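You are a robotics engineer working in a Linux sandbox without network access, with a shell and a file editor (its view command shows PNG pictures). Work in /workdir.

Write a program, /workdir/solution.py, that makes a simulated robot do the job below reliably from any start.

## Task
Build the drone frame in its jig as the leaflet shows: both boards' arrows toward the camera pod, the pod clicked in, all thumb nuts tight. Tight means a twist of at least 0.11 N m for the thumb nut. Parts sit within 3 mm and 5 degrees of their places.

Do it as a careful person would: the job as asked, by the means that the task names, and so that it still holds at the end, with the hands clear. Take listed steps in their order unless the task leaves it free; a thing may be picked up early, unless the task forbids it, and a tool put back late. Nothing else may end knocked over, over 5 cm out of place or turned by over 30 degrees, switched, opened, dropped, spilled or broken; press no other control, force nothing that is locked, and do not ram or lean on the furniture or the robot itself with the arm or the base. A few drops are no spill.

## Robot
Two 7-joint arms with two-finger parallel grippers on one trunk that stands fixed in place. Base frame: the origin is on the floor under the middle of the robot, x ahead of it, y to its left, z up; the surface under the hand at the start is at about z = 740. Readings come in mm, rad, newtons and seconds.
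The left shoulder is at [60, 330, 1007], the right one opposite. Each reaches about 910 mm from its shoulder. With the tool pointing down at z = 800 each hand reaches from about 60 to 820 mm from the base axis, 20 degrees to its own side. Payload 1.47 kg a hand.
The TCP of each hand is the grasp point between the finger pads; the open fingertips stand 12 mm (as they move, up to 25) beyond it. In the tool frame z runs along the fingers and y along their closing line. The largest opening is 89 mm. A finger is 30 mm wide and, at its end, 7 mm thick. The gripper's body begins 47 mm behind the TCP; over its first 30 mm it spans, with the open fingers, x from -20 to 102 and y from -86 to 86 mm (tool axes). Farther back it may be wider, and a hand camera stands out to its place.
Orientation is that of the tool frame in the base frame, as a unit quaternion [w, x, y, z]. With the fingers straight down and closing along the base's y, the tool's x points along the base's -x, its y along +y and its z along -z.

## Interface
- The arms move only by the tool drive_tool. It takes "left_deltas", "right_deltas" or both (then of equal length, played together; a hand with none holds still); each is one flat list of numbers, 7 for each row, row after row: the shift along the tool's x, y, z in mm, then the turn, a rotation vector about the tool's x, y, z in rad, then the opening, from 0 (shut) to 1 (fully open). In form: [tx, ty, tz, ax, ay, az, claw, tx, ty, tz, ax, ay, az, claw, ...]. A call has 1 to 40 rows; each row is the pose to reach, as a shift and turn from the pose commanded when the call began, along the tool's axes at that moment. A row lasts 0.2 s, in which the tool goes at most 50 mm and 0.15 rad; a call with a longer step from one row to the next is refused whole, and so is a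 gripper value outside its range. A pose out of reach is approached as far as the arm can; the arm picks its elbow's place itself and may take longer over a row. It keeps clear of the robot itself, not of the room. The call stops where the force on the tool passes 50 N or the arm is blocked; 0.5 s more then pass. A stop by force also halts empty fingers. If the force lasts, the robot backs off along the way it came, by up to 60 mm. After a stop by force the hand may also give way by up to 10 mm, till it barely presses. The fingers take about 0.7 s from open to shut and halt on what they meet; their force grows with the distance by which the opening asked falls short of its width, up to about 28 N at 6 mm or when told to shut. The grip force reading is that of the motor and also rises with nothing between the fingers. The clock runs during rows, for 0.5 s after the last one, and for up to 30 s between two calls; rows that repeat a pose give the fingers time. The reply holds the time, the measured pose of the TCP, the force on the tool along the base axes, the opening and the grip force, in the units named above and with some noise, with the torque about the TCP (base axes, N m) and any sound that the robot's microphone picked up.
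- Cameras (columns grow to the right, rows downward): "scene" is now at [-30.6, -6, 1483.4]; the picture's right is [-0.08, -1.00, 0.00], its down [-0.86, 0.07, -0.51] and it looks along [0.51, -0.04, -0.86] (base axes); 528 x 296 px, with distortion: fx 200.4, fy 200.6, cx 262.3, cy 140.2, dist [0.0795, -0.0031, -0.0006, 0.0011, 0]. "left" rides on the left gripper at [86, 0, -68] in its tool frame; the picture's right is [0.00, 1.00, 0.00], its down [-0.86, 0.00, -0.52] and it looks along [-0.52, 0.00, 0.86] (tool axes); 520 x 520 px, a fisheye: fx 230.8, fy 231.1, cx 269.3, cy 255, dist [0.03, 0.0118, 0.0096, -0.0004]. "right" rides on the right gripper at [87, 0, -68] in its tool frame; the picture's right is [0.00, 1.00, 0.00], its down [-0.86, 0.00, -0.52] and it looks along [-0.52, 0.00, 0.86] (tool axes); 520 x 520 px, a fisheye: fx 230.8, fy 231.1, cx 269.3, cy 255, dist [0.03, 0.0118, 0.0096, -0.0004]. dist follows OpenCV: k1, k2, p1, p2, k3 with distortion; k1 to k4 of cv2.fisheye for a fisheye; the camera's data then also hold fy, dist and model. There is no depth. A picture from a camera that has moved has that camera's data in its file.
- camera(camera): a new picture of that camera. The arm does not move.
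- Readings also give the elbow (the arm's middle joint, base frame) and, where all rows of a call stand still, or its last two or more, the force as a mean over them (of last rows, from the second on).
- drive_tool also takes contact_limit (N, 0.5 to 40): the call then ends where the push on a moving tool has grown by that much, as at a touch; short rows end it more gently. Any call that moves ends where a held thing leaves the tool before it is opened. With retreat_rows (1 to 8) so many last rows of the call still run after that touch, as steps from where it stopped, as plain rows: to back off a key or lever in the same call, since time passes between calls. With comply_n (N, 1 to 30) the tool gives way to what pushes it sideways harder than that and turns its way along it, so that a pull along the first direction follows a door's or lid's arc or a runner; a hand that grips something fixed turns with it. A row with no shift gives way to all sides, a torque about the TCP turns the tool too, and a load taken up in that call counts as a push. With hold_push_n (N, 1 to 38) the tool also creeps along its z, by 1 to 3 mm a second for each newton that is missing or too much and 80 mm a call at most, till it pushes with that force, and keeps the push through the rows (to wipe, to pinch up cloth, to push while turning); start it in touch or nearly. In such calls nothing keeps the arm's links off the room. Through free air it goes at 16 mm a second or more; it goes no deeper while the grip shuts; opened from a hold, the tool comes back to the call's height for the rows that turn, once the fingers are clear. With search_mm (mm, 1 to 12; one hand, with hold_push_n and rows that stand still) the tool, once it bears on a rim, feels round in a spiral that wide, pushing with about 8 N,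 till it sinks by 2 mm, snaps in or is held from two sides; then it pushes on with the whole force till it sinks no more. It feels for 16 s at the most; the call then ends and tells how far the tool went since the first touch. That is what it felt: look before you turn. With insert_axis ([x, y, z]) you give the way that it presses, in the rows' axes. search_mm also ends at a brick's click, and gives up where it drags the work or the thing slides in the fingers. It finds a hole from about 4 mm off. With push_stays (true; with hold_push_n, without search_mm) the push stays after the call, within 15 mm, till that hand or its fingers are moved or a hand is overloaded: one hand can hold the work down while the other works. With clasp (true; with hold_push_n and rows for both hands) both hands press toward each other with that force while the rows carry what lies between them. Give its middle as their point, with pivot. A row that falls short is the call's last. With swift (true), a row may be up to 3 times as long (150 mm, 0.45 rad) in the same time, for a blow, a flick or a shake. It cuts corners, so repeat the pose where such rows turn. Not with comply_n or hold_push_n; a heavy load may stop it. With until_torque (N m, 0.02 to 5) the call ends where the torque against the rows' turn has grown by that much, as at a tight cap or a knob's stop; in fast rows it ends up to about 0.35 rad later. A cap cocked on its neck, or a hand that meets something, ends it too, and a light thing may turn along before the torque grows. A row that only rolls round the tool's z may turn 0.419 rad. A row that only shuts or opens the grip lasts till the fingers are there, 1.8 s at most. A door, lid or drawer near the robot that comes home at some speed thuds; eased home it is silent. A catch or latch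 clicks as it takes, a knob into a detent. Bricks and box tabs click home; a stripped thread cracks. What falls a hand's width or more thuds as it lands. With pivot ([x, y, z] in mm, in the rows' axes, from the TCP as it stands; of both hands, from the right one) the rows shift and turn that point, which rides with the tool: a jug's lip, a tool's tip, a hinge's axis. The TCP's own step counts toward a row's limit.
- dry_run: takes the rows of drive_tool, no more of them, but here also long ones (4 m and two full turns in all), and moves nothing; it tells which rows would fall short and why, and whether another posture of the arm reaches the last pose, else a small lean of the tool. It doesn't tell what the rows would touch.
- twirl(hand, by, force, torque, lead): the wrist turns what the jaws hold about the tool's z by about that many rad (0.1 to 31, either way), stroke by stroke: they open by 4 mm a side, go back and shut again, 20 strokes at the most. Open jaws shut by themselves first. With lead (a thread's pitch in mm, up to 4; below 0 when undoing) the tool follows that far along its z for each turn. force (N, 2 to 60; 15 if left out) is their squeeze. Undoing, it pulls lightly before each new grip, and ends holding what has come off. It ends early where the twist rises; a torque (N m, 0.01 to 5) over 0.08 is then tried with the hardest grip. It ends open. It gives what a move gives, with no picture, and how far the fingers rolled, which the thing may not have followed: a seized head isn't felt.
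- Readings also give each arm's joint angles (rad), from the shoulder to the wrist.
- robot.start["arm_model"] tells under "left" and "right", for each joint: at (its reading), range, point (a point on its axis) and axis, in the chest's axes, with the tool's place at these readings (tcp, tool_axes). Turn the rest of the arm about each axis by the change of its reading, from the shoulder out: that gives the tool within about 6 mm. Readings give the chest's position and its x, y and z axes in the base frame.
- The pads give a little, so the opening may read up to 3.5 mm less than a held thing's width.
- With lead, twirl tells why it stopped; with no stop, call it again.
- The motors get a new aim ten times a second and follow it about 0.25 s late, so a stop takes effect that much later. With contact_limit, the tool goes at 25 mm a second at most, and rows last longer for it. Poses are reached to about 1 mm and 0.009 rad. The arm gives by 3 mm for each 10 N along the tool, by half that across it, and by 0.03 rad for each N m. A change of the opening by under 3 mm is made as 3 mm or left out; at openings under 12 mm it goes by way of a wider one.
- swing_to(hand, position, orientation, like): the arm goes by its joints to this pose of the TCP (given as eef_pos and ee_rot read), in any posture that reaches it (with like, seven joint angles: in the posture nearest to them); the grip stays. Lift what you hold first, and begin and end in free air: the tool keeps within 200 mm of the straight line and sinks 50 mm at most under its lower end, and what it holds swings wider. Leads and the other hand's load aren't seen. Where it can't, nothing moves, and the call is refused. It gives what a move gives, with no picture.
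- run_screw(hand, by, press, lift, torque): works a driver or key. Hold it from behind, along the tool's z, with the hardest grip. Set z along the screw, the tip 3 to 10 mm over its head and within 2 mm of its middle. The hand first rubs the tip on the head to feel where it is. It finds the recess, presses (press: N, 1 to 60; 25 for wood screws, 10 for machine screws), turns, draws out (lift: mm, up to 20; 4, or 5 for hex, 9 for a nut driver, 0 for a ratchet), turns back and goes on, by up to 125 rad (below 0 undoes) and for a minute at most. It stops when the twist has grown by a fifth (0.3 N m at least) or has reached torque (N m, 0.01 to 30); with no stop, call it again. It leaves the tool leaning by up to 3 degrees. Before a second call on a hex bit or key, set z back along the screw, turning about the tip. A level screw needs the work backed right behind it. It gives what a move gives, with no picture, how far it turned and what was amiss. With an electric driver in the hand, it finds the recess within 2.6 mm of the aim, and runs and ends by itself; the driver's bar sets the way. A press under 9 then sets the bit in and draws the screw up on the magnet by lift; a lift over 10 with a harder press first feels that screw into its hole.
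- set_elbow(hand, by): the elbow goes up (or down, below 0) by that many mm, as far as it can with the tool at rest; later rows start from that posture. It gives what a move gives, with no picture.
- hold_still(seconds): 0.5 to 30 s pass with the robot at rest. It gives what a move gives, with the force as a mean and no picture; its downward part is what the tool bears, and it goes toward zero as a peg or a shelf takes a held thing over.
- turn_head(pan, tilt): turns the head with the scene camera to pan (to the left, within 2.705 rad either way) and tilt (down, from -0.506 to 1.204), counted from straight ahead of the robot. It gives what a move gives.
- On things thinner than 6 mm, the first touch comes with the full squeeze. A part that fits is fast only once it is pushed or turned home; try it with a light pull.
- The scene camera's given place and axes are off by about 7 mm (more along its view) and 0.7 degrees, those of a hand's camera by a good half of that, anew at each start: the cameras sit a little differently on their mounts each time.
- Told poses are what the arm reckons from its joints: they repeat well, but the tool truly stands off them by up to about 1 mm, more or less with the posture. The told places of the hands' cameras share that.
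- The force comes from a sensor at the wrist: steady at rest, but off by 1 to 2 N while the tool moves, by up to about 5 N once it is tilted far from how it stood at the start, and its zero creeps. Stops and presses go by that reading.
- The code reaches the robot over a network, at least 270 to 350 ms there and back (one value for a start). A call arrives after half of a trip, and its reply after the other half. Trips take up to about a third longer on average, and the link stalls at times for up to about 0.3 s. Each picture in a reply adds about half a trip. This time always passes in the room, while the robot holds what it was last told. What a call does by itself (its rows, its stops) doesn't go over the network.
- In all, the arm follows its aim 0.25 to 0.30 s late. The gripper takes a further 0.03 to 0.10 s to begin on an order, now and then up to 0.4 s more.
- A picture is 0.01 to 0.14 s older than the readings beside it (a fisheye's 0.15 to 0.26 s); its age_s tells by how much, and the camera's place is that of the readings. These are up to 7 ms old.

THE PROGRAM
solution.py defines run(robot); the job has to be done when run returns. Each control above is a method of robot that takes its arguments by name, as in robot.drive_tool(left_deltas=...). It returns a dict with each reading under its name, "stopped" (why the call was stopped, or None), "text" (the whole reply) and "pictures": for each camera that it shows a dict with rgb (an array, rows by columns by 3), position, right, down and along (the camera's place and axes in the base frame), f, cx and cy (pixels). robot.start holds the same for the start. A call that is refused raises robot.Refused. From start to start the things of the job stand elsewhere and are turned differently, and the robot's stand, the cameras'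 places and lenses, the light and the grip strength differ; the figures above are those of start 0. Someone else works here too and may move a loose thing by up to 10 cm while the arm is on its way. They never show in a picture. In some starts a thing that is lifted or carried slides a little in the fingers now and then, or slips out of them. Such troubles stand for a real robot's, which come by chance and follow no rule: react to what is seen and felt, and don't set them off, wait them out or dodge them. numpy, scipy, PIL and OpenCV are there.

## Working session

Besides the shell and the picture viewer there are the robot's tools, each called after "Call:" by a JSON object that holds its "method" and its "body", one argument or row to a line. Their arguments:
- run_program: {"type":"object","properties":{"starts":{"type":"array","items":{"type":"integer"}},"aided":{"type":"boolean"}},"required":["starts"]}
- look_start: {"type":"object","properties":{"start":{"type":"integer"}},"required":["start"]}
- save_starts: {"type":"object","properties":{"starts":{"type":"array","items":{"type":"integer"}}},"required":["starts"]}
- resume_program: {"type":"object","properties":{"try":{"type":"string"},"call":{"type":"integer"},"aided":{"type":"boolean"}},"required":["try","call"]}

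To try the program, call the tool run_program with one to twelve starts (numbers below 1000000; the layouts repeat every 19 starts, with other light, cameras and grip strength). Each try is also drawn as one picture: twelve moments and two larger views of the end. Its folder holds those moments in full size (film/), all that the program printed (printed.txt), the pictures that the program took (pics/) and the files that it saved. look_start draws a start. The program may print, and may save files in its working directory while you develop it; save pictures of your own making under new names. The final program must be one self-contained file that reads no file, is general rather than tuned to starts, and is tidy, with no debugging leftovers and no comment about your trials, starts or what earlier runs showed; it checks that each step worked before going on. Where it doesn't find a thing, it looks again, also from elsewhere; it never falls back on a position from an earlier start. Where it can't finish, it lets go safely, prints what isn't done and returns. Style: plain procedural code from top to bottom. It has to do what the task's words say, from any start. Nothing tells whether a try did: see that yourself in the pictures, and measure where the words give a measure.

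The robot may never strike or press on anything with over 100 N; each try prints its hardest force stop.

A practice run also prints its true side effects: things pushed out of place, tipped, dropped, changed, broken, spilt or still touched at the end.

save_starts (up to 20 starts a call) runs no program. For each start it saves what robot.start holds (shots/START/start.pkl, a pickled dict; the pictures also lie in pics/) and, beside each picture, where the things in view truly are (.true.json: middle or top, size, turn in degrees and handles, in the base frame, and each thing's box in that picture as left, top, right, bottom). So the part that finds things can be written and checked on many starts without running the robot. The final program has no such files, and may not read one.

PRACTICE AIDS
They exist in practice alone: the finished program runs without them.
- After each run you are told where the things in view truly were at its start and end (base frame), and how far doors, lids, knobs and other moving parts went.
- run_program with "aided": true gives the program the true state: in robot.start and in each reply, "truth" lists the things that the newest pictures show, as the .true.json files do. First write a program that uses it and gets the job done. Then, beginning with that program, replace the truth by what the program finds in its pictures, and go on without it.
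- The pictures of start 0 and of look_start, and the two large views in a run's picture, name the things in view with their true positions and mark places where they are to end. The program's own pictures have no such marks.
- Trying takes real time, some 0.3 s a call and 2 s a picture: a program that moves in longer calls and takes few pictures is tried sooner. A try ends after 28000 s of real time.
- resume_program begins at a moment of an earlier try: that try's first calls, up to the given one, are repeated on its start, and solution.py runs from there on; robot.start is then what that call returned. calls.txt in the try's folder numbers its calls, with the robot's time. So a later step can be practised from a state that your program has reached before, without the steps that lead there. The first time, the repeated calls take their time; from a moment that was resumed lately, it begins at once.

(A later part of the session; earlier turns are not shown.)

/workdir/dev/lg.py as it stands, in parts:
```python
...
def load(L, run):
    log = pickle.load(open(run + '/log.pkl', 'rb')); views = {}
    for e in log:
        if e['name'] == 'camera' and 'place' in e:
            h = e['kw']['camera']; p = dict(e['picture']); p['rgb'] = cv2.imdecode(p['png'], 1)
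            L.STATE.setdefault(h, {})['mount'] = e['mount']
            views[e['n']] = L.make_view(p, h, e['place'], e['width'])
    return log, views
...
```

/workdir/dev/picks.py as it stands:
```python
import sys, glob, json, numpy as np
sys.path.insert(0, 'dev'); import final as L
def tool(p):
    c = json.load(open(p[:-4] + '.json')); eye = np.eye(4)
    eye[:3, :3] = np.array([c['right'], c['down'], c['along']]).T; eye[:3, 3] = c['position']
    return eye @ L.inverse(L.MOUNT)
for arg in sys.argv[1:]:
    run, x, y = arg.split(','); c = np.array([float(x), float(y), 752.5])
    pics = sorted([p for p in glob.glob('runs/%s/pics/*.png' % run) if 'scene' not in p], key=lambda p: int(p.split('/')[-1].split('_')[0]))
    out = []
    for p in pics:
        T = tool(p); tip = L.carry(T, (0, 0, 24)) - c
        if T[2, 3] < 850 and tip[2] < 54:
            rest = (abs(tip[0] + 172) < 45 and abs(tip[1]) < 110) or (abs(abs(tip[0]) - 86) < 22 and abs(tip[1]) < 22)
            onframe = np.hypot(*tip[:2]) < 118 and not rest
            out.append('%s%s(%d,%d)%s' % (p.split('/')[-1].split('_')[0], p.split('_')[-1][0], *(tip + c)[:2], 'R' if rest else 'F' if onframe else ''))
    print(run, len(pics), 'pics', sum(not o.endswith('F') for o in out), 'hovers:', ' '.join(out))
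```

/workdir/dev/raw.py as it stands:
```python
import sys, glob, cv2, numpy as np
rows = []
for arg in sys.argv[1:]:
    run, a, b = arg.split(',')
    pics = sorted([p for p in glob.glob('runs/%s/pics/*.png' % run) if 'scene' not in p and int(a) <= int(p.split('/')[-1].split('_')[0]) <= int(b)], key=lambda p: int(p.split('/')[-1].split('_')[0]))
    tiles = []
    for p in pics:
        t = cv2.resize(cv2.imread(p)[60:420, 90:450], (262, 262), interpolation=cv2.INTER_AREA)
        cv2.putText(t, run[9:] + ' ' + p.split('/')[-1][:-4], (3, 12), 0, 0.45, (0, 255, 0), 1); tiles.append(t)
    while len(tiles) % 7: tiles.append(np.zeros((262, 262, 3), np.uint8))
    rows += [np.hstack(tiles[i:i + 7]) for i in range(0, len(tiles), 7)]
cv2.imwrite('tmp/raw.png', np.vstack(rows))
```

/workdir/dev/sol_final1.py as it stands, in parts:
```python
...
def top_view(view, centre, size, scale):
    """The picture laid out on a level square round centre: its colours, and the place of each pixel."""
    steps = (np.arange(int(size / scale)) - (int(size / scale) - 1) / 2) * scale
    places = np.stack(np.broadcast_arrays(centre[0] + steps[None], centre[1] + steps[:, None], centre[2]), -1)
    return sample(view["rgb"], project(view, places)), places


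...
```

View /workdir/tmp/raw1.png

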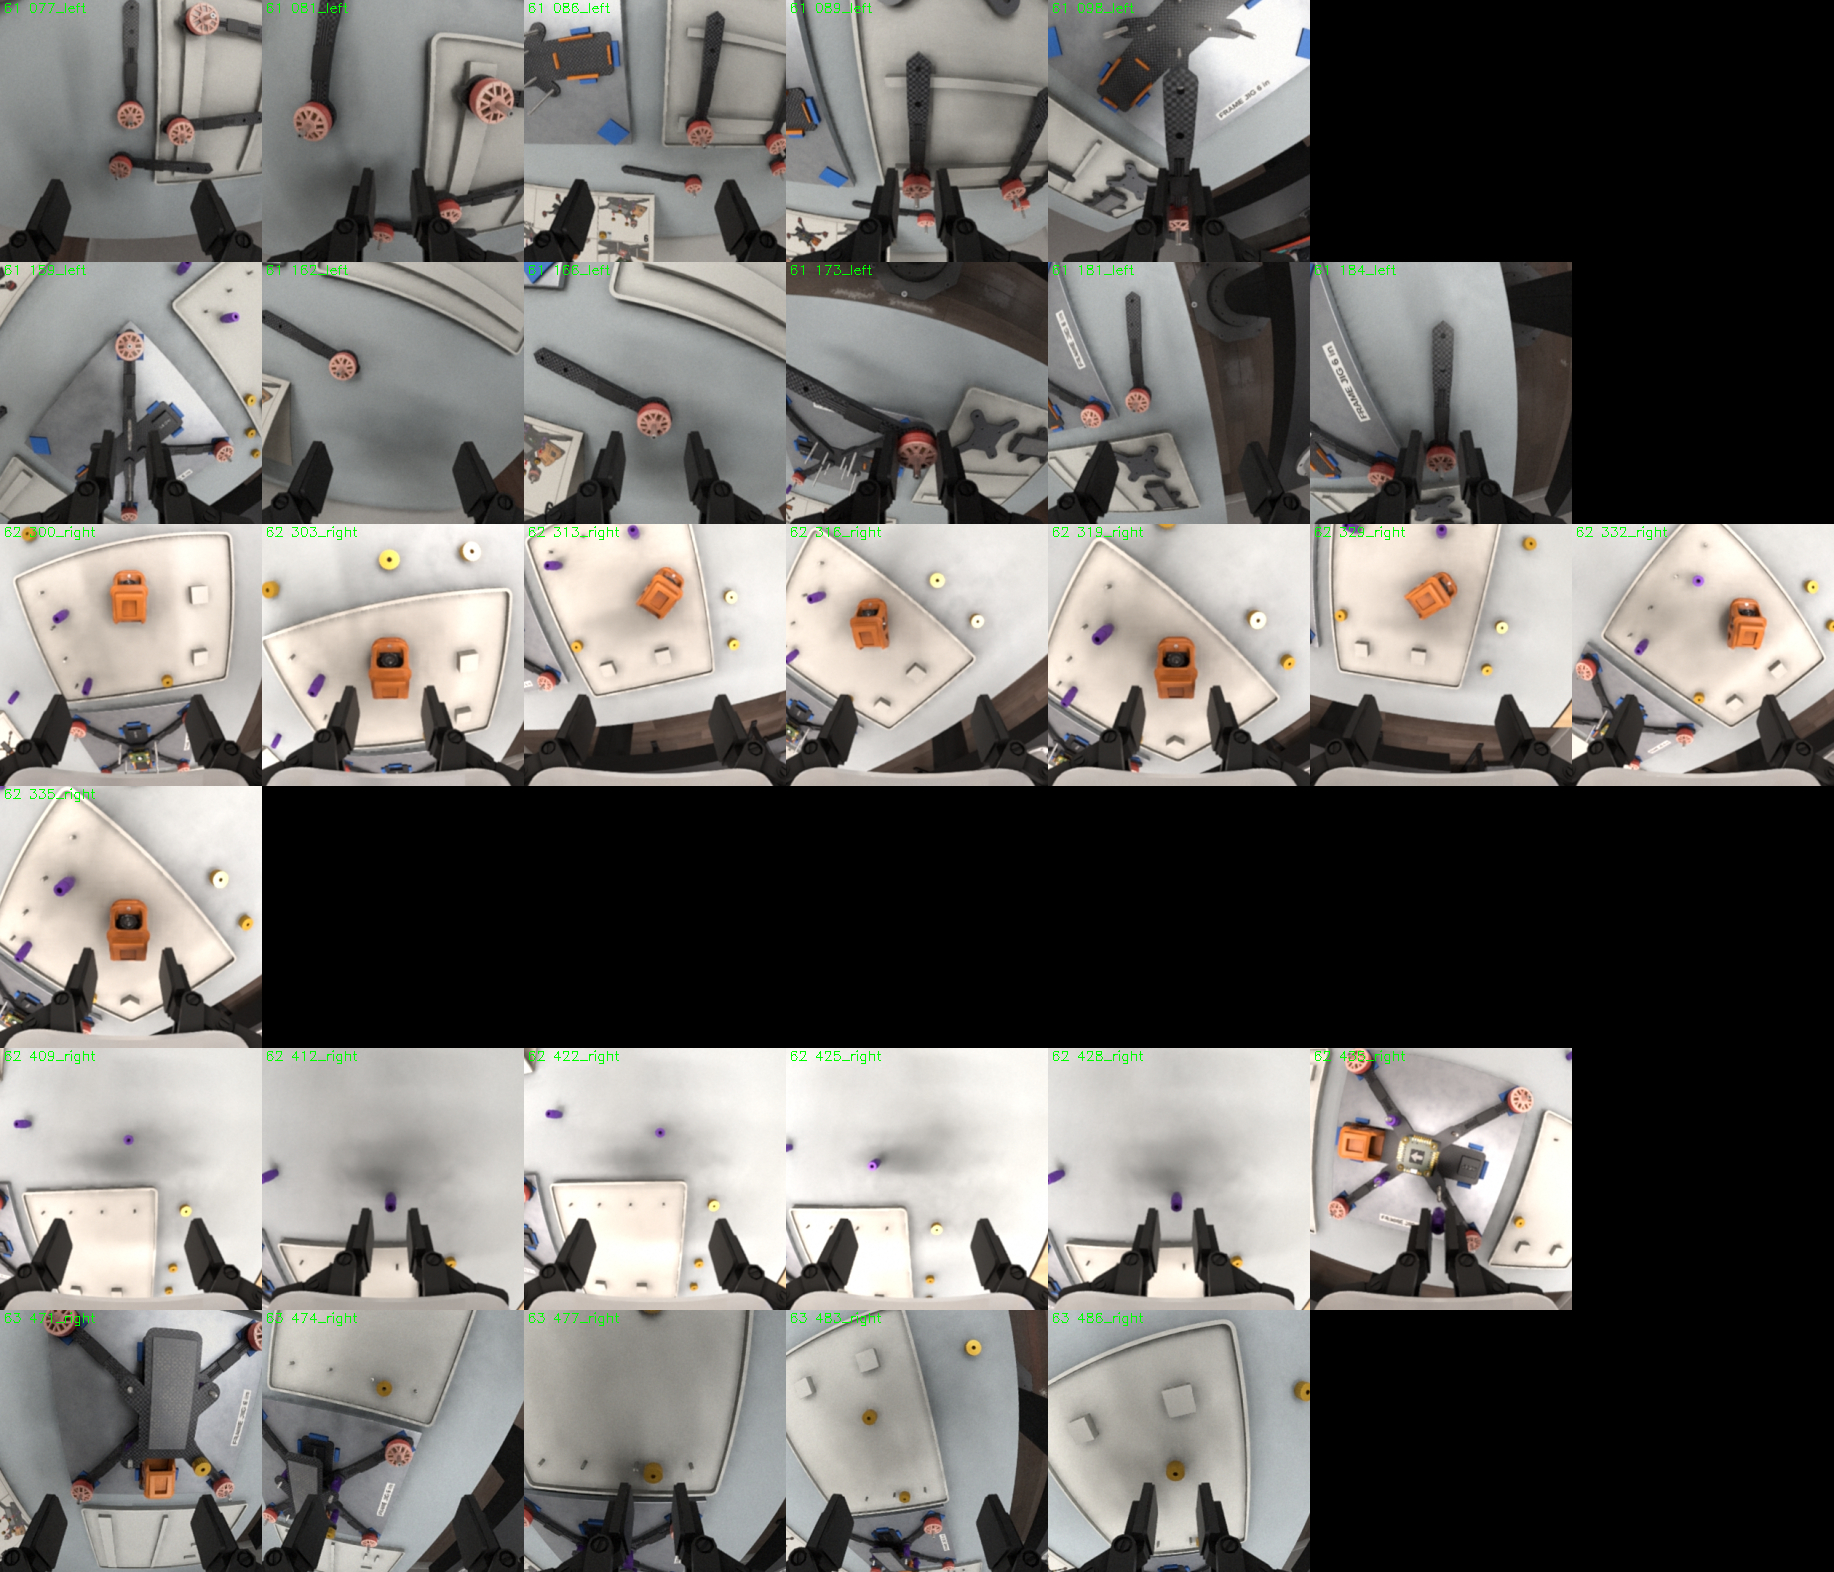

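View /workdir/tmp/raw2.png

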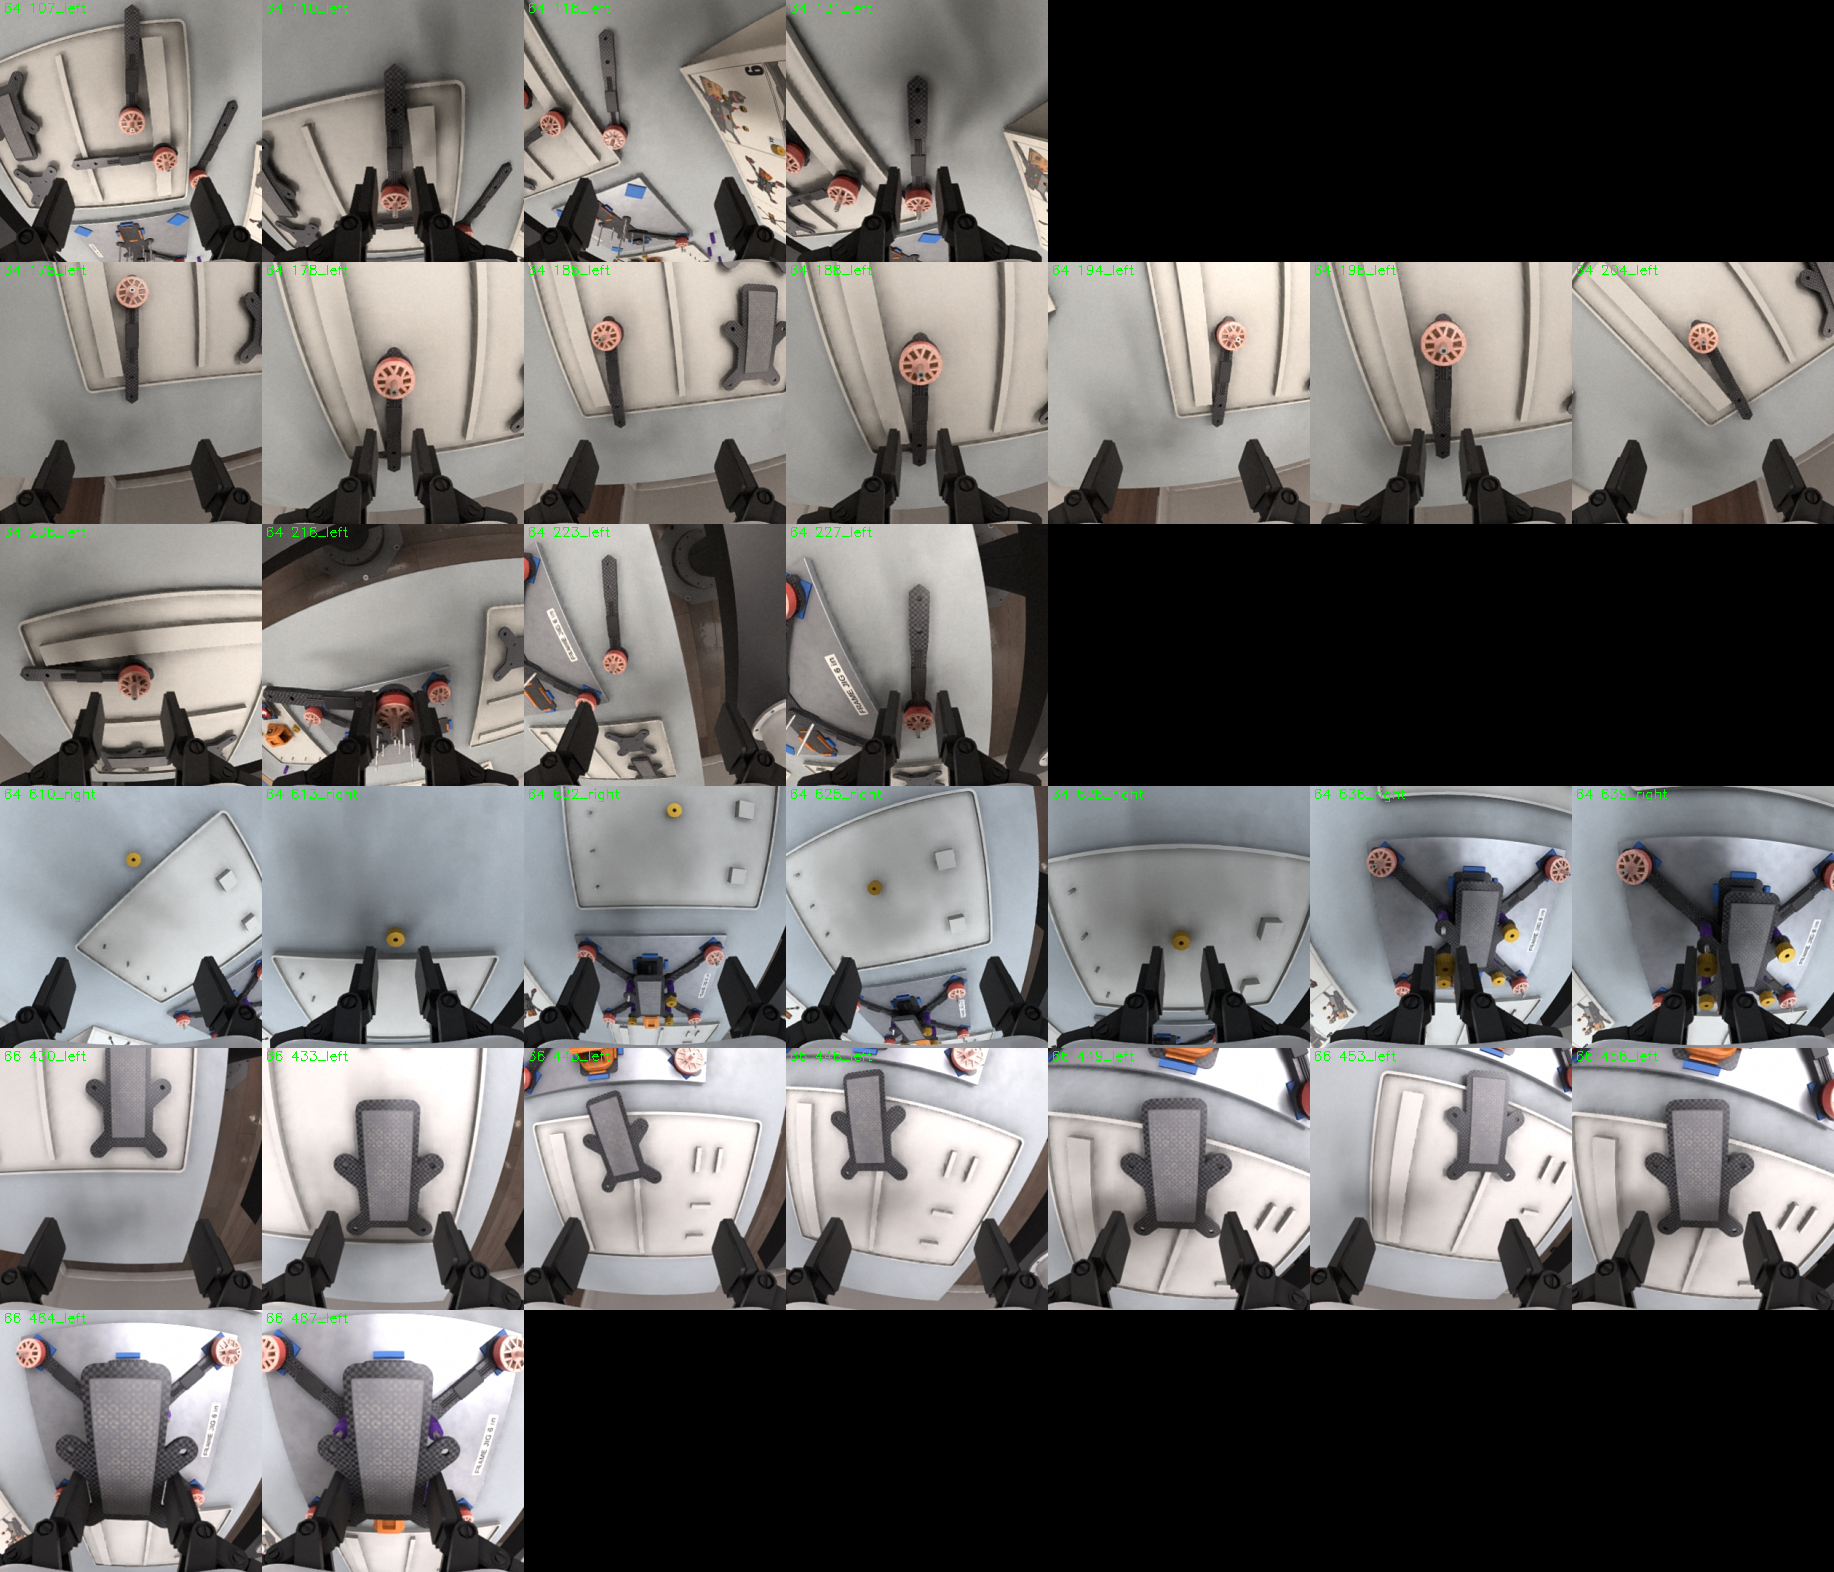

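View /workdir/tmp/raw3.png

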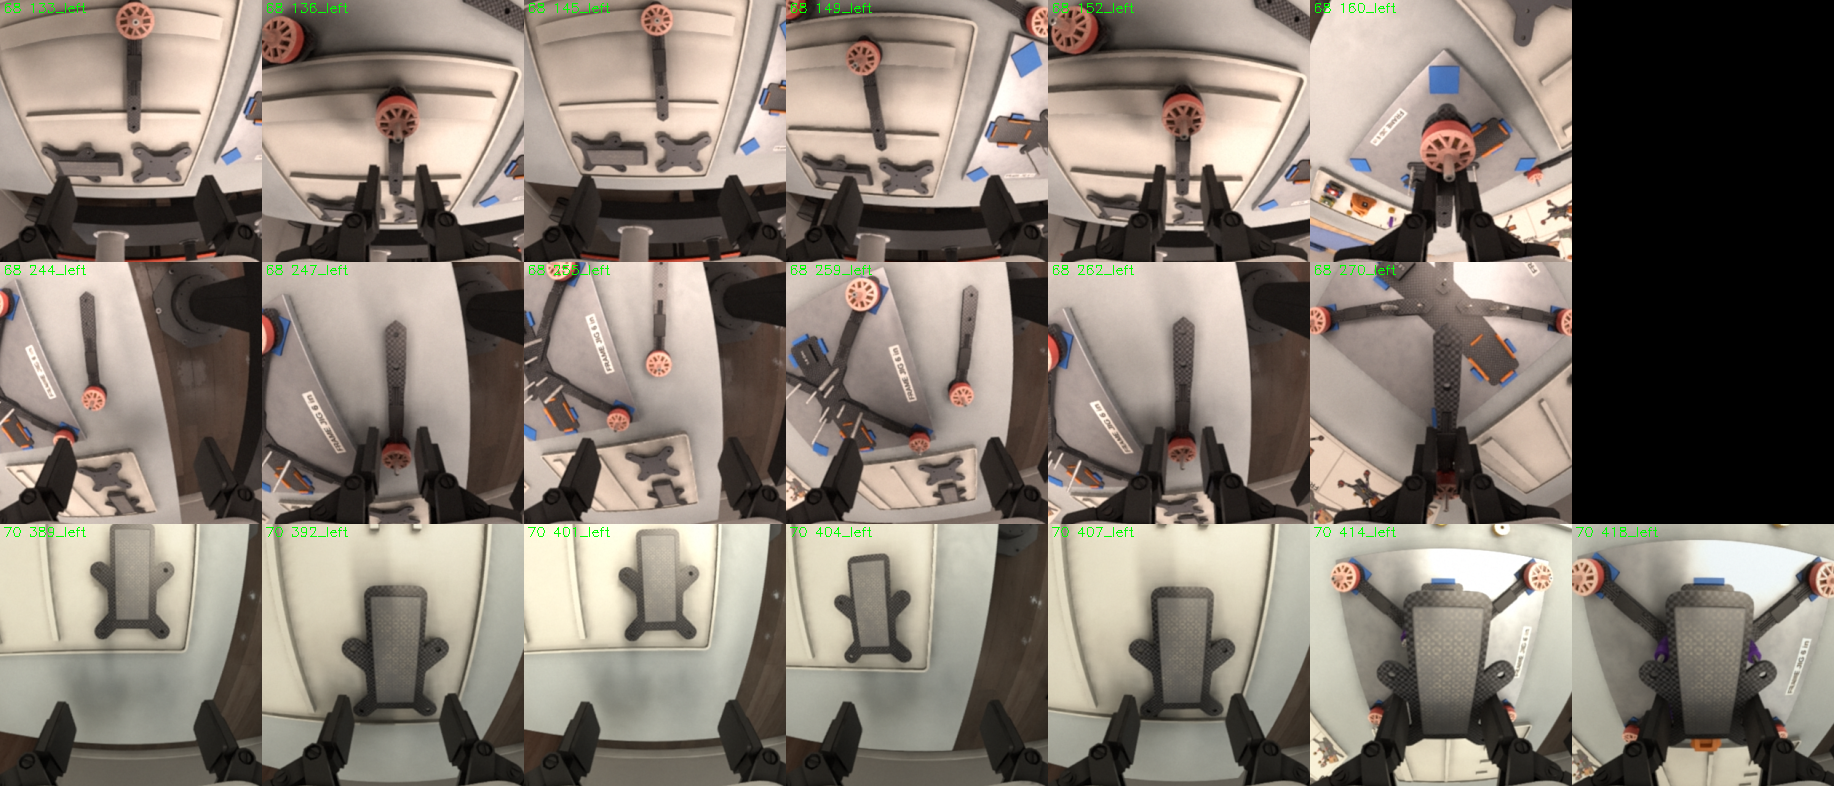

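```bash
cd /workdir; cat > dev/tops.py <<'EOF'
import sys, glob, json, cv2, numpy as np
sys.path.insert(0, 'dev'); import final as L
def view(p):
    c = json.load(open(p[:-4] + '.json')); eye = np.eye(4)
    eye[:3, :3] = np.array([c['right'], c['down'], c['along']]).T; eye[:3, 3] = c['position']
    return dict(rgb=cv2.imread(p).astype(np.float32), eye=eye, f=np.array([c['f'], c.get('fy', c['f'])]), centre=np.array([c['cx'], c['cy']]), dist=np.array(c['dist']))
tiles = []
for arg in sys.argv[1:]:
    run, x, y, a, b = arg.split(','); c = np.array([float(x), float(y) + 25, 768.])
    for p in sorted(glob.glob('runs/%s/pics/*.png' % run)):
        if int(a) <= int(p.split('/')[-1].split('_')[0]) <= int(b):
            t = np.clip(L.top_view(view(p), c, 190, 0.6)[0], 0, 255).astype(np.uint8).transpose(1, 0, 2)[::-1, ::-1].copy()
            cv2.putText(t, run[4:] + ' ' + p.split('/')[-1][:-4], (3, 12), 0, 0.42, (0, 255, 0), 1); tiles.append(t)
cv2.imwrite('tmp/tops.png', np.hstack(tiles))
EOF
python3 dev/tops.py 034_start60,480,-49,264,272 036_start66,530,-49,233,241
```

```text
(no output)
```

View /workdir/tmp/tops.png

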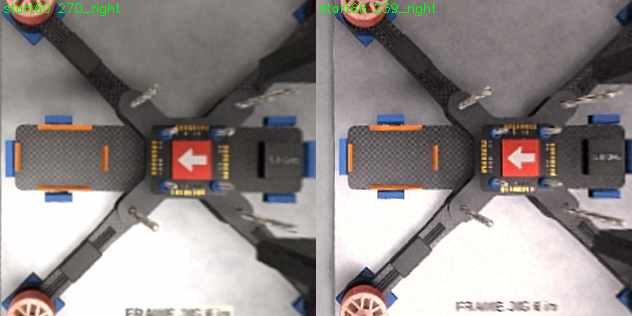

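Call:
{"method": "run_program", "body": {
  "starts": [71,72,73,74]
}}

```text
start 71: the program ran to its end; ended at 1362 s after 771 calls; force stops 0; side effects: none; picture: runs/037_start71/film.png
truly, at the start (base frame, mm): motor arm middle [553.0, 311.0, 772.0], turned -3.0 degrees; motor arm middle [549.0, 253.0, 772.0], turned -3.0 degrees; motor arm middle [706.0, 220.0, 759.0], turned -125.0 degrees; motor arm middle [543.0, 137.0, 772.0], turned -3.0 degrees; middle plate middle [403.0, 162.0, 755.0], turned -93.0 degrees; top plate middle [409.0, 279.0, 756.0], turned -93.0 degrees; speed controller middle [418.0, -260.0, 757.0], turned -90.0 degrees; flight controller middle [418.0, -342.0, 757.0], turned -90.0 degrees; spacer middle [743.0, -189.0, 754.0], turned 78.0 degrees; spacer middle [694.0, -211.0, 754.0], turned -36.0 degrees; spacer middle [651.0, -278.0, 754.0], turned -155.0 degrees; spacer middle [594.0, -362.0, 759.0], turned 31.0 degrees; thumb nut middle [491.0, -225.0, 751.0], turned 107.0 degrees; thumb nut middle [368.0, -188.0, 745.0], turned -33.0 degrees; thumb nut middle [452.0, -437.0, 745.0], turned 43.0 degrees; thumb nut middle [349.0, -308.0, 745.0], turned 133.0 degrees
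truly, at the end (base frame, mm): motor arm middle [472.0, -107.0, 772.0], turned -135.0 degrees; motor arm middle [587.0, -108.0, 772.0], turned -46.0 degrees; motor arm middle [473.0, 10.0, 772.0], turned 134.0 degrees; motor arm middle [589.0, 9.0, 772.0], turned 44.0 degrees; middle plate middle [530.0, -49.0, 760.0], turned 179.0 degrees; top plate middle [530.0, -68.0, 793.0], turned -91.0 degrees; speed controller middle [530.0, -49.0, 766.0], turned -91.0 degrees; spacer middle [562.0, -82.0, 776.0], turned -147.0 degrees; spacer middle [563.0, -16.0, 776.0], turned 85.0 degrees; spacer middle [498.0, -15.0, 776.0], turned -76.0 degrees; spacer middle [497.0, -81.0, 776.0], turned 56.0 degrees; thumb nut middle [563.0, -82.0, 798.0], turned 75.0 degrees; thumb nut middle [497.0, -16.0, 798.0], turned -109.0 degrees; thumb nut middle [563.0, -16.0, 798.0], turned -66.0 degrees; thumb nut middle [497.0, -82.0, 798.0], turned -32.0 degrees; camera pod middle [531.0, 25.0, 774.0], turned -90.0 degrees
Done: the frame is built and its nuts are tight.

start 72: the program ran to its end; ended at 1438 s after 781 calls; force stops 0; side effects: none; picture: runs/037_start72/film.png
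truly, at the start (base frame, mm): motor arm middle [689.0, 270.0, 772.0], turned 170.0 degrees; motor arm middle [609.0, 214.0, 772.0], turned 0.0 degrees; motor arm middle [712.0, 21.0, 768.0], turned 6.0 degrees; motor arm middle [709.0, 148.0, 769.0], turned 162.0 degrees; middle plate middle [468.0, 115.0, 755.0], turned -90.0 degrees; top plate middle [468.0, 232.0, 756.0], turned -90.0 degrees; speed controller middle [445.0, -314.0, 757.0], turned -78.0 degrees; flight controller middle [462.0, -394.0, 757.0], turned -78.0 degrees; spacer middle [688.0, -308.0, 754.0], turned 158.0 degrees; spacer middle [701.0, -406.0, 754.0], turned 24.0 degrees; spacer middle [702.0, -258.0, 754.0], turned 115.0 degrees; spacer middle [771.0, -453.0, 754.0], turned 66.0 degrees; thumb nut middle [398.0, -240.0, 745.0], turned -60.0 degrees; thumb nut middle [530.0, -378.0, 751.0], turned 54.0 degrees; thumb nut middle [496.0, -265.0, 751.0], turned 96.0 degrees; thumb nut middle [473.0, -486.0, 745.0], turned 169.0 degrees
truly, at the end (base frame, mm): motor arm middle [521.0, -156.0, 772.0], turned -136.0 degrees; motor arm middle [637.0, -158.0, 772.0], turned -46.0 degrees; motor arm middle [639.0, -42.0, 772.0], turned 43.0 degrees; motor arm middle [523.0, -40.0, 772.0], turned 135.0 degrees; middle plate middle [580.0, -99.0, 760.0], turned 179.0 degrees; top plate middle [579.0, -118.0, 793.0], turned -91.0 degrees; spacer middle [547.0, -66.0, 776.0], turned -125.0 degrees; spacer middle [613.0, -66.0, 776.0], turned 166.0 degrees; spacer middle [547.0, -132.0, 776.0], turned 114.0 degrees; spacer middle [612.0, -132.0, 776.0], turned 22.0 degrees; thumb nut middle [613.0, -66.0, 798.0], turned -111.0 degrees; thumb nut middle [547.0, -65.0, 798.0], turned 44.0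 degrees; camera pod middle [581.0, -25.0, 774.0], turned -91.0 degrees; hardware tray middle [536.0, -347.0, 748.0], turned -78.0 degrees; large kit tray middle [550.0, 185.0, 747.0], turned -90.0 degrees
Done: the frame is built and its nuts are tight.

start 73: the program ran to its end; ended at 1379 s after 761 calls; force stops 0; side effects: none; picture: runs/037_start73/film.png
truly, at the start (base frame, mm): motor arm middle [607.0, 359.0, 772.0], turned -9.0 degrees; motor arm middle [598.0, 302.0, 772.0], turned -9.0 degrees; motor arm middle [590.0, 245.0, 772.0], turned -9.0 degrees; motor arm middle [641.0, 174.0, 776.0], turned 159.0 degrees; middle plate middle [444.0, 225.0, 755.0], turned -99.0 degrees; top plate middle [461.0, 341.0, 756.0], turned -99.0 degrees; speed controller middle [418.0, -210.0, 757.0], turned -90.0 degrees; flight controller middle [418.0, -292.0, 757.0], turned -90.0 degrees; spacer middle [572.0, -386.0, 754.0], turned 42.0 degrees; spacer middle [694.0, -215.0, 754.0], turned 2.0 degrees; spacer middle [595.0, -201.0, 759.0], turned 124.0 degrees; spacer middle [605.0, -140.0, 754.0], turned -138.0 degrees; thumb nut middle [461.0, -145.0, 745.0], turned 132.0 degrees; thumb nut middle [490.0, -313.0, 751.0], turned 27.0 degrees; thumb nut middle [343.0, -307.0, 745.0], turned -26.0 degrees; thumb nut middle [506.0, -179.0, 751.0], turned -150.0 degrees
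truly, at the end (base frame, mm): motor arm middle [471.0, -57.0, 772.0], turned -136.0 degrees; motor arm middle [588.0, -57.0, 772.0], turned -45.0 degrees; motor arm middle [588.0, 59.0, 772.0], turned 45.0 degrees; motor arm middle [473.0, 60.0, 772.0], turned 135.0 degrees; middle plate middle [531.0, 1.0, 760.0], turned -1.0 degrees; top plate middle [530.0, -18.0, 793.0], turned -90.0 degrees; speed controller middle [529.0, 1.0, 766.0], turned -90.0 degrees; spacer middle [497.0, -32.0, 776.0], turned 162.0 degrees; spacer middle [563.0, 34.0, 776.0], turned 166.0 degrees; spacer middle [563.0, -32.0, 776.0], turned 55.0 degrees; spacer middle [497.0, 34.0, 776.0], turned 149.0 degrees; thumb nut middle [497.0, -31.0, 798.0], turned 87.0 degrees; thumb nut middle [563.0, 34.0, 798.0], turned 51.0 degrees; thumb nut middle [497.0, 35.0, 798.0], turned 164.0 degrees; camera pod middle [531.0, 75.0, 774.0], turned -90.0 degrees; hardware tray middle [500.0, -262.0, 748.0], turned -90.0 degrees
Done: the frame is built and its nuts are tight.

start 74: the program ran to its end; ended at 1445 s after 767 calls; force stops 0; side effects: none; picture: runs/037_start74/film.png
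truly, at the start (base frame, mm): motor arm middle [548.0, 364.0, 772.0], turned -3.0 degrees; motor arm middle [656.0, 308.0, 762.0], turned 90.0 degrees; motor arm middle [541.0, 248.0, 772.0], turned -3.0 degrees; motor arm middle [655.0, 174.0, 767.0], turned 164.0 degrees; middle plate middle [397.0, 216.0, 755.0], turned -93.0 degrees; top plate middle [404.0, 333.0, 756.0], turned -93.0 degrees; speed controller middle [418.0, -210.0, 757.0], turned -90.0 degrees; flight controller middle [418.0, -292.0, 757.0], turned -90.0 degrees; spacer middle [591.0, -293.0, 759.0], turned 39.0 degrees; spacer middle [585.0, -143.0, 754.0], turned 92.0 degrees; spacer middle [659.0, -270.0, 754.0], turned -7.0 degrees; spacer middle [757.0, -225.0, 754.0], turned -59.0 degrees; thumb nut middle [515.0, -386.0, 745.0], turned 172.0 degrees; thumb nut middle [388.0, -383.0, 745.0], turned 9.0 degrees; thumb nut middle [468.0, -386.0, 745.0], turned -171.0 degrees; thumb nut middle [512.0, -342.0, 751.0], turned 64.0 degrees
truly, at the end (base frame, mm): motor arm middle [471.0, -57.0, 772.0], turned -135.0 degrees; motor arm middle [589.0, 58.0, 772.0], turned 43.0 degrees; motor arm middle [586.0, -59.0, 772.0], turned -47.0 degrees; motor arm middle [472.0, 60.0, 772.0], turned 135.0 degrees; middle plate middle [529.0, 1.0, 760.0], turned -91.0 degrees; top plate middle [529.0, -18.0, 793.0], turned -91.0 degrees; speed controller middle [529.0, 1.0, 766.0], turned -91.0 degrees; spacer middle [496.0, -32.0, 776.0], turned 140.0 degrees; spacer middle [497.0, 34.0, 776.0], turned 22.0 degrees; spacer middle [563.0, 33.0, 776.0], turned 158.0 degrees; spacer middle [561.0, -33.0, 776.0], turned 108.0 degrees; thumb nut middle [496.0, -32.0, 798.0], turned 126.0 degrees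; thumb nut middle [562.0, -33.0, 798.0], turned -18.0 degrees; thumb nut middle [563.0, 33.0, 798.0], turned 154.0 degrees; thumb nut middle [497.0, 34.0, 798.0], turned 31.0 degrees; camera pod middle [530.0, 75.0, 774.0], turned -89.0 degrees
Done: the frame is built and its nuts are tight.
```

```bash
cd /workdir; A="037_start71,530,-49 037_start72,580,-99 037_start73,531,1 037_start74,529,1"; OMP_NUM_THREADS=1 python3 dev/check.py $A; python3 dev/picks.py $A; cmp solution.py runs/037_start71/solution.py && cmp solution.py runs/034_start57/solution.py && echo same file
```

```text
037_start71 138 pics 19 hovers: 082l(558,252) 112l(698,210) 124l(702,113) 150l(562,310) 178l(554,137) 202l(401,161) 213l(529,-49)F 230r(416,-261) 241r(528,-48)F 254r(418,-343) 265r(528,-48)F 279r(549,-318) 289r(528,21)F 306r(650,-278) 329r(693,-210) 354r(593,-361) 378r(742,-188) 406l(409,296) 416l(529,-48)F 433r(366,-191) 458r(348,-310) 480r(489,-236) 503r(452,-438) 518r(452,-437)
037_start72 144 pics 20 hovers: 080l(718,21) 107l(636,278) 132r(409,-90)R 159l(660,214) 183r(411,-45)R 213l(657,164) 232l(409,-43)R 256l(466,114) 267l(577,-98)F 285r(445,-315) 296r(579,-100)F 309r(462,-395) 319r(580,-100)F 332r(396,-475) 343r(580,-30)F 359r(689,-309) 382r(701,-408) 405r(703,-259) 428r(771,-453) 458l(466,250) 468l(579,-99)F 485r(499,-276) 508r(473,-487) 531r(530,-379) 554r(398,-241)
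037_start73 143 pics 18 hovers: 081l(633,175) 107l(617,356) 134l(610,299) 159l(600,242) 183l(443,224) 194l(530,-1)F 213r(419,-210) 224r(531,-1)F 237r(418,-292) 247r(531,-1)F 260r(513,-238) 271r(531,69)F 287r(695,-215) 311r(605,-140) 334r(572,-386) 357r(595,-200) 419l(464,358) 430l(530,0)F 447r(491,-313) 454r(507,-190) 477r(462,-145) 500r(343,-308) 523r(556,-265)
037_start74 137 pics 18 hovers: 080l(654,174) 108l(557,364) 137l(551,247) 162l(652,360) 181l(360,-10)R 206l(395,215) 217l(530,1)F 234r(416,-212) 245r(530,-1)F 260r(416,-294) 271r(529,-3)F 285r(482,-258) 295r(528,66)F 312r(656,-272) 337r(581,-144) 360r(589,-295) 383r(756,-225) 415l(404,351) 426l(528,2)F 443r(511,-342) 468r(515,-386) 490r(388,-385) 516r(469,-387)
same file
```

View /workdir/tmp/check.png

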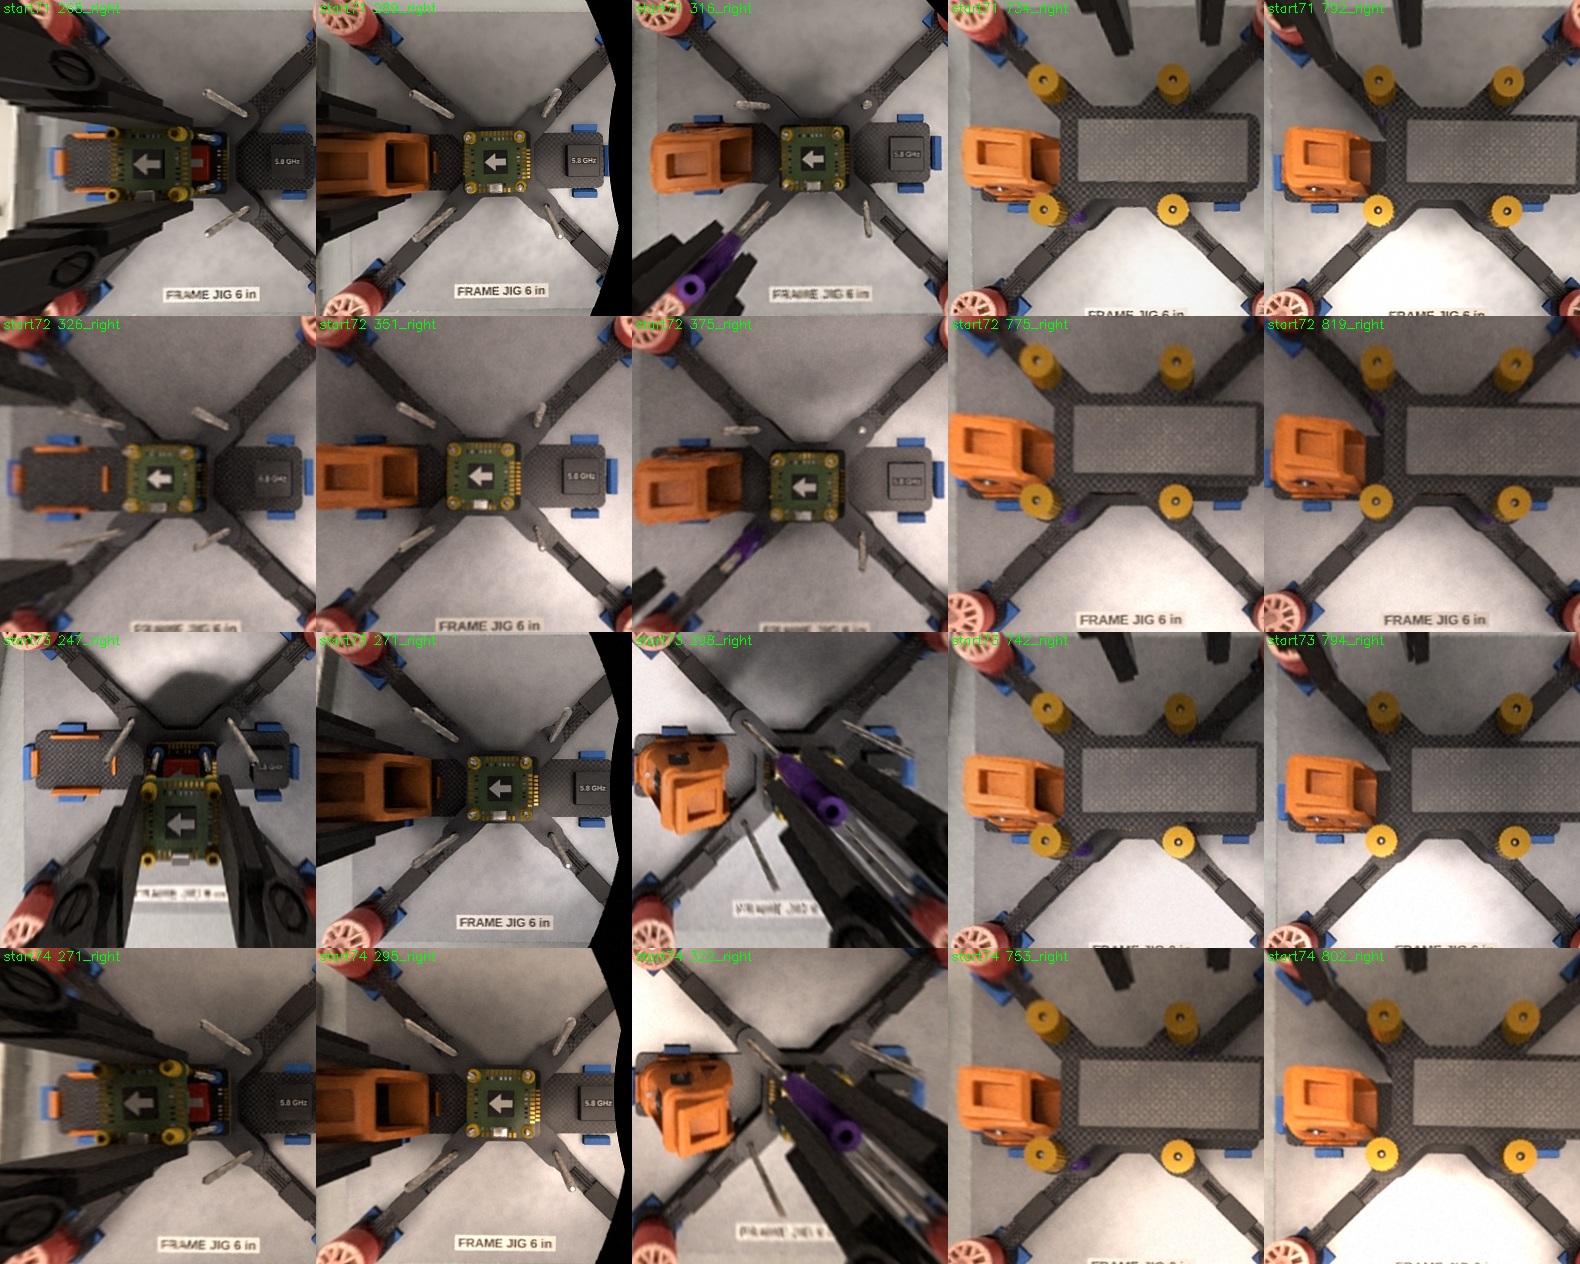

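```bash
cd /workdir; python3 dev/raw.py 037_start71,106,134 037_start71,498,526 037_start73,442,456 037_start73,516,531 037_start72,294,305; grep -n "" runs/037_start71/calls.txt | sed -n '108,122p' | cut -d: -f2 | tr '\n' ';'
```

```text
108 201.6 s hold_still;109 201.9 s camera;110 203.5 s drive_tool;111 204.9 s hold_still;112 205.2 s camera;113 206.4 s drive_tool;114 210.4 s drive_tool;115 211.7 s drive_tool;116 213.6 s drive_tool;117 214.8 s hold_still;118 215.1 s camera;119 218.7 s drive_tool;120 220.0 s hold_still;121 220.3 s camera;122 223.0 s drive_tool;
```

View /workdir/tmp/raw.png

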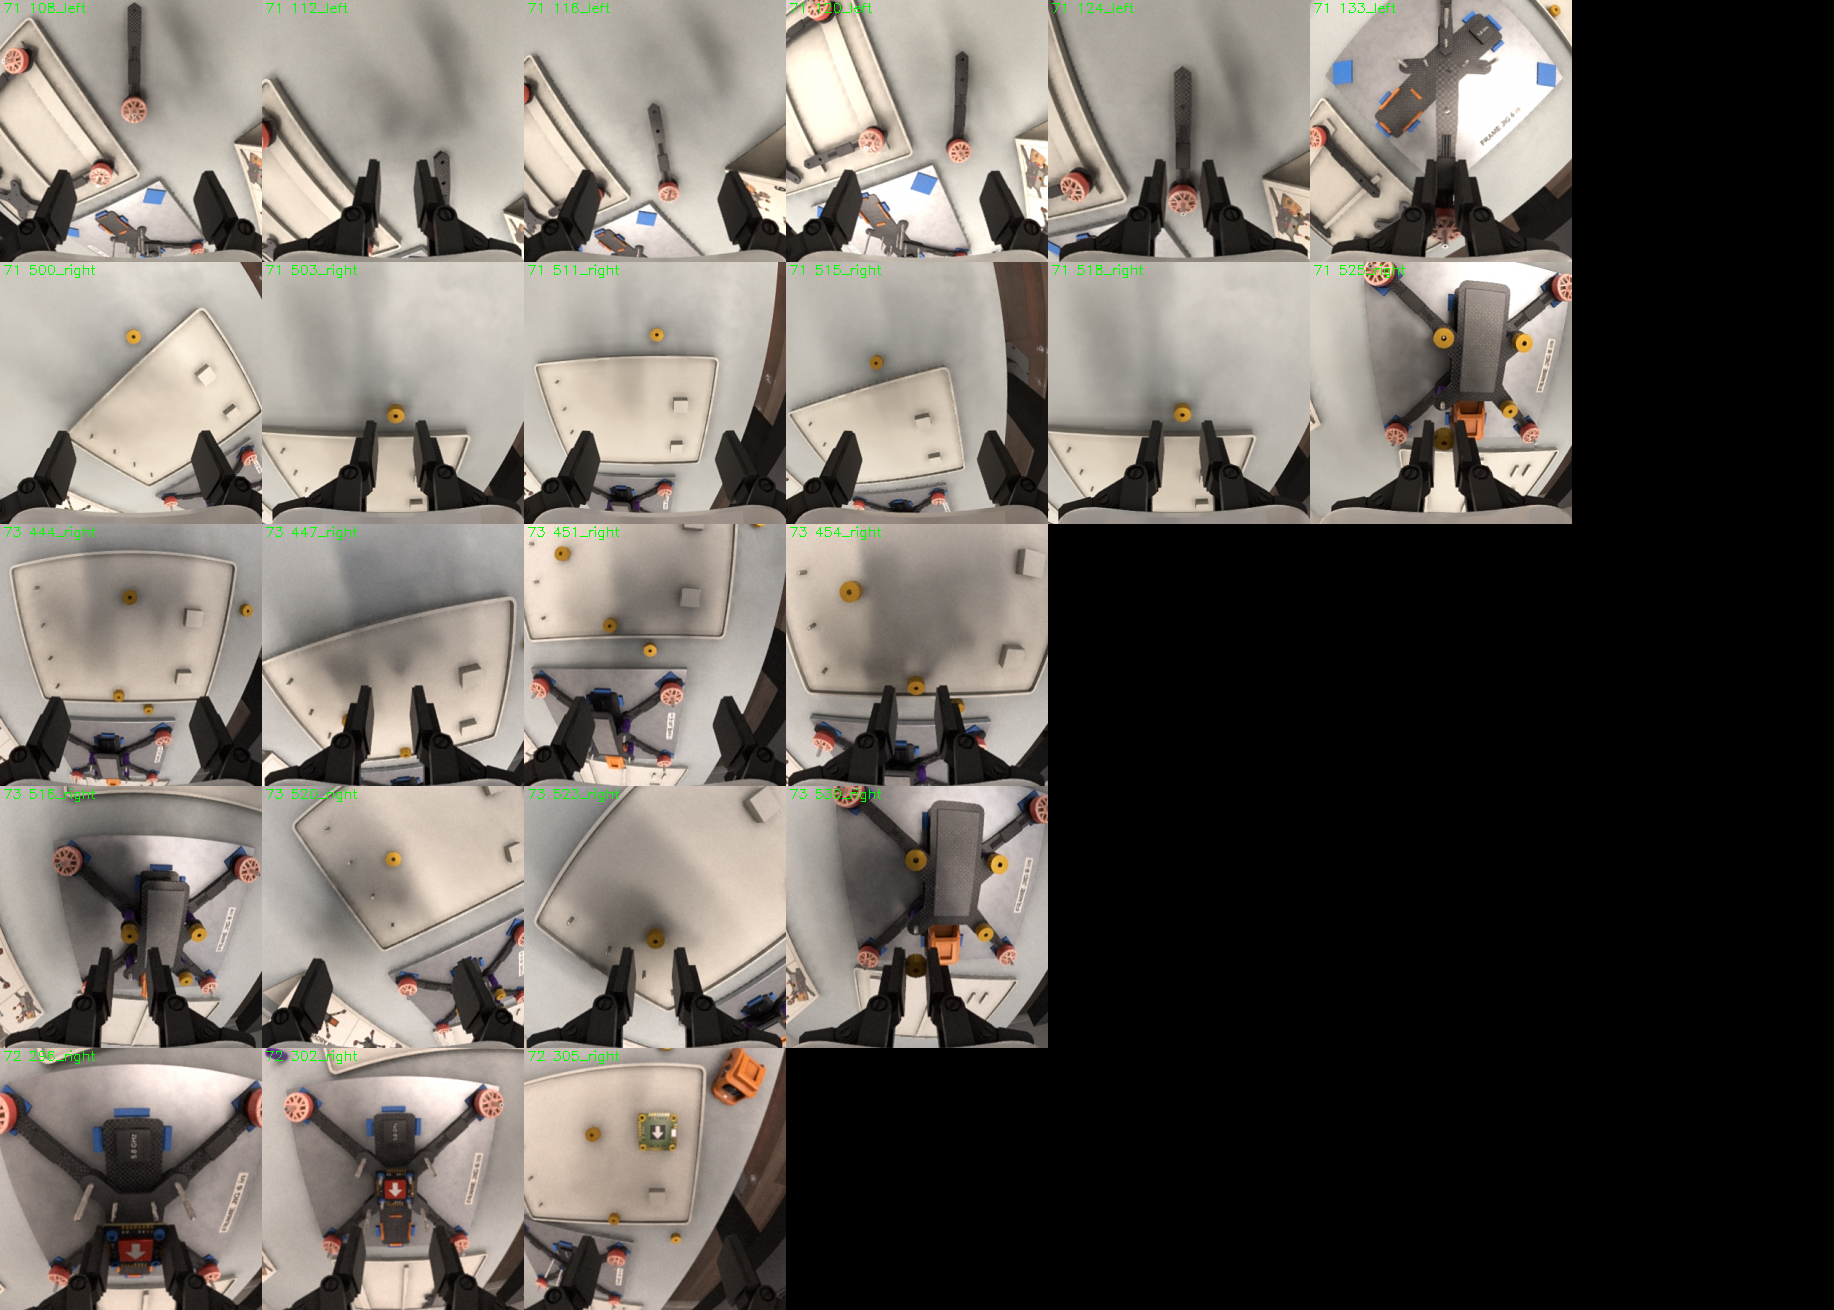

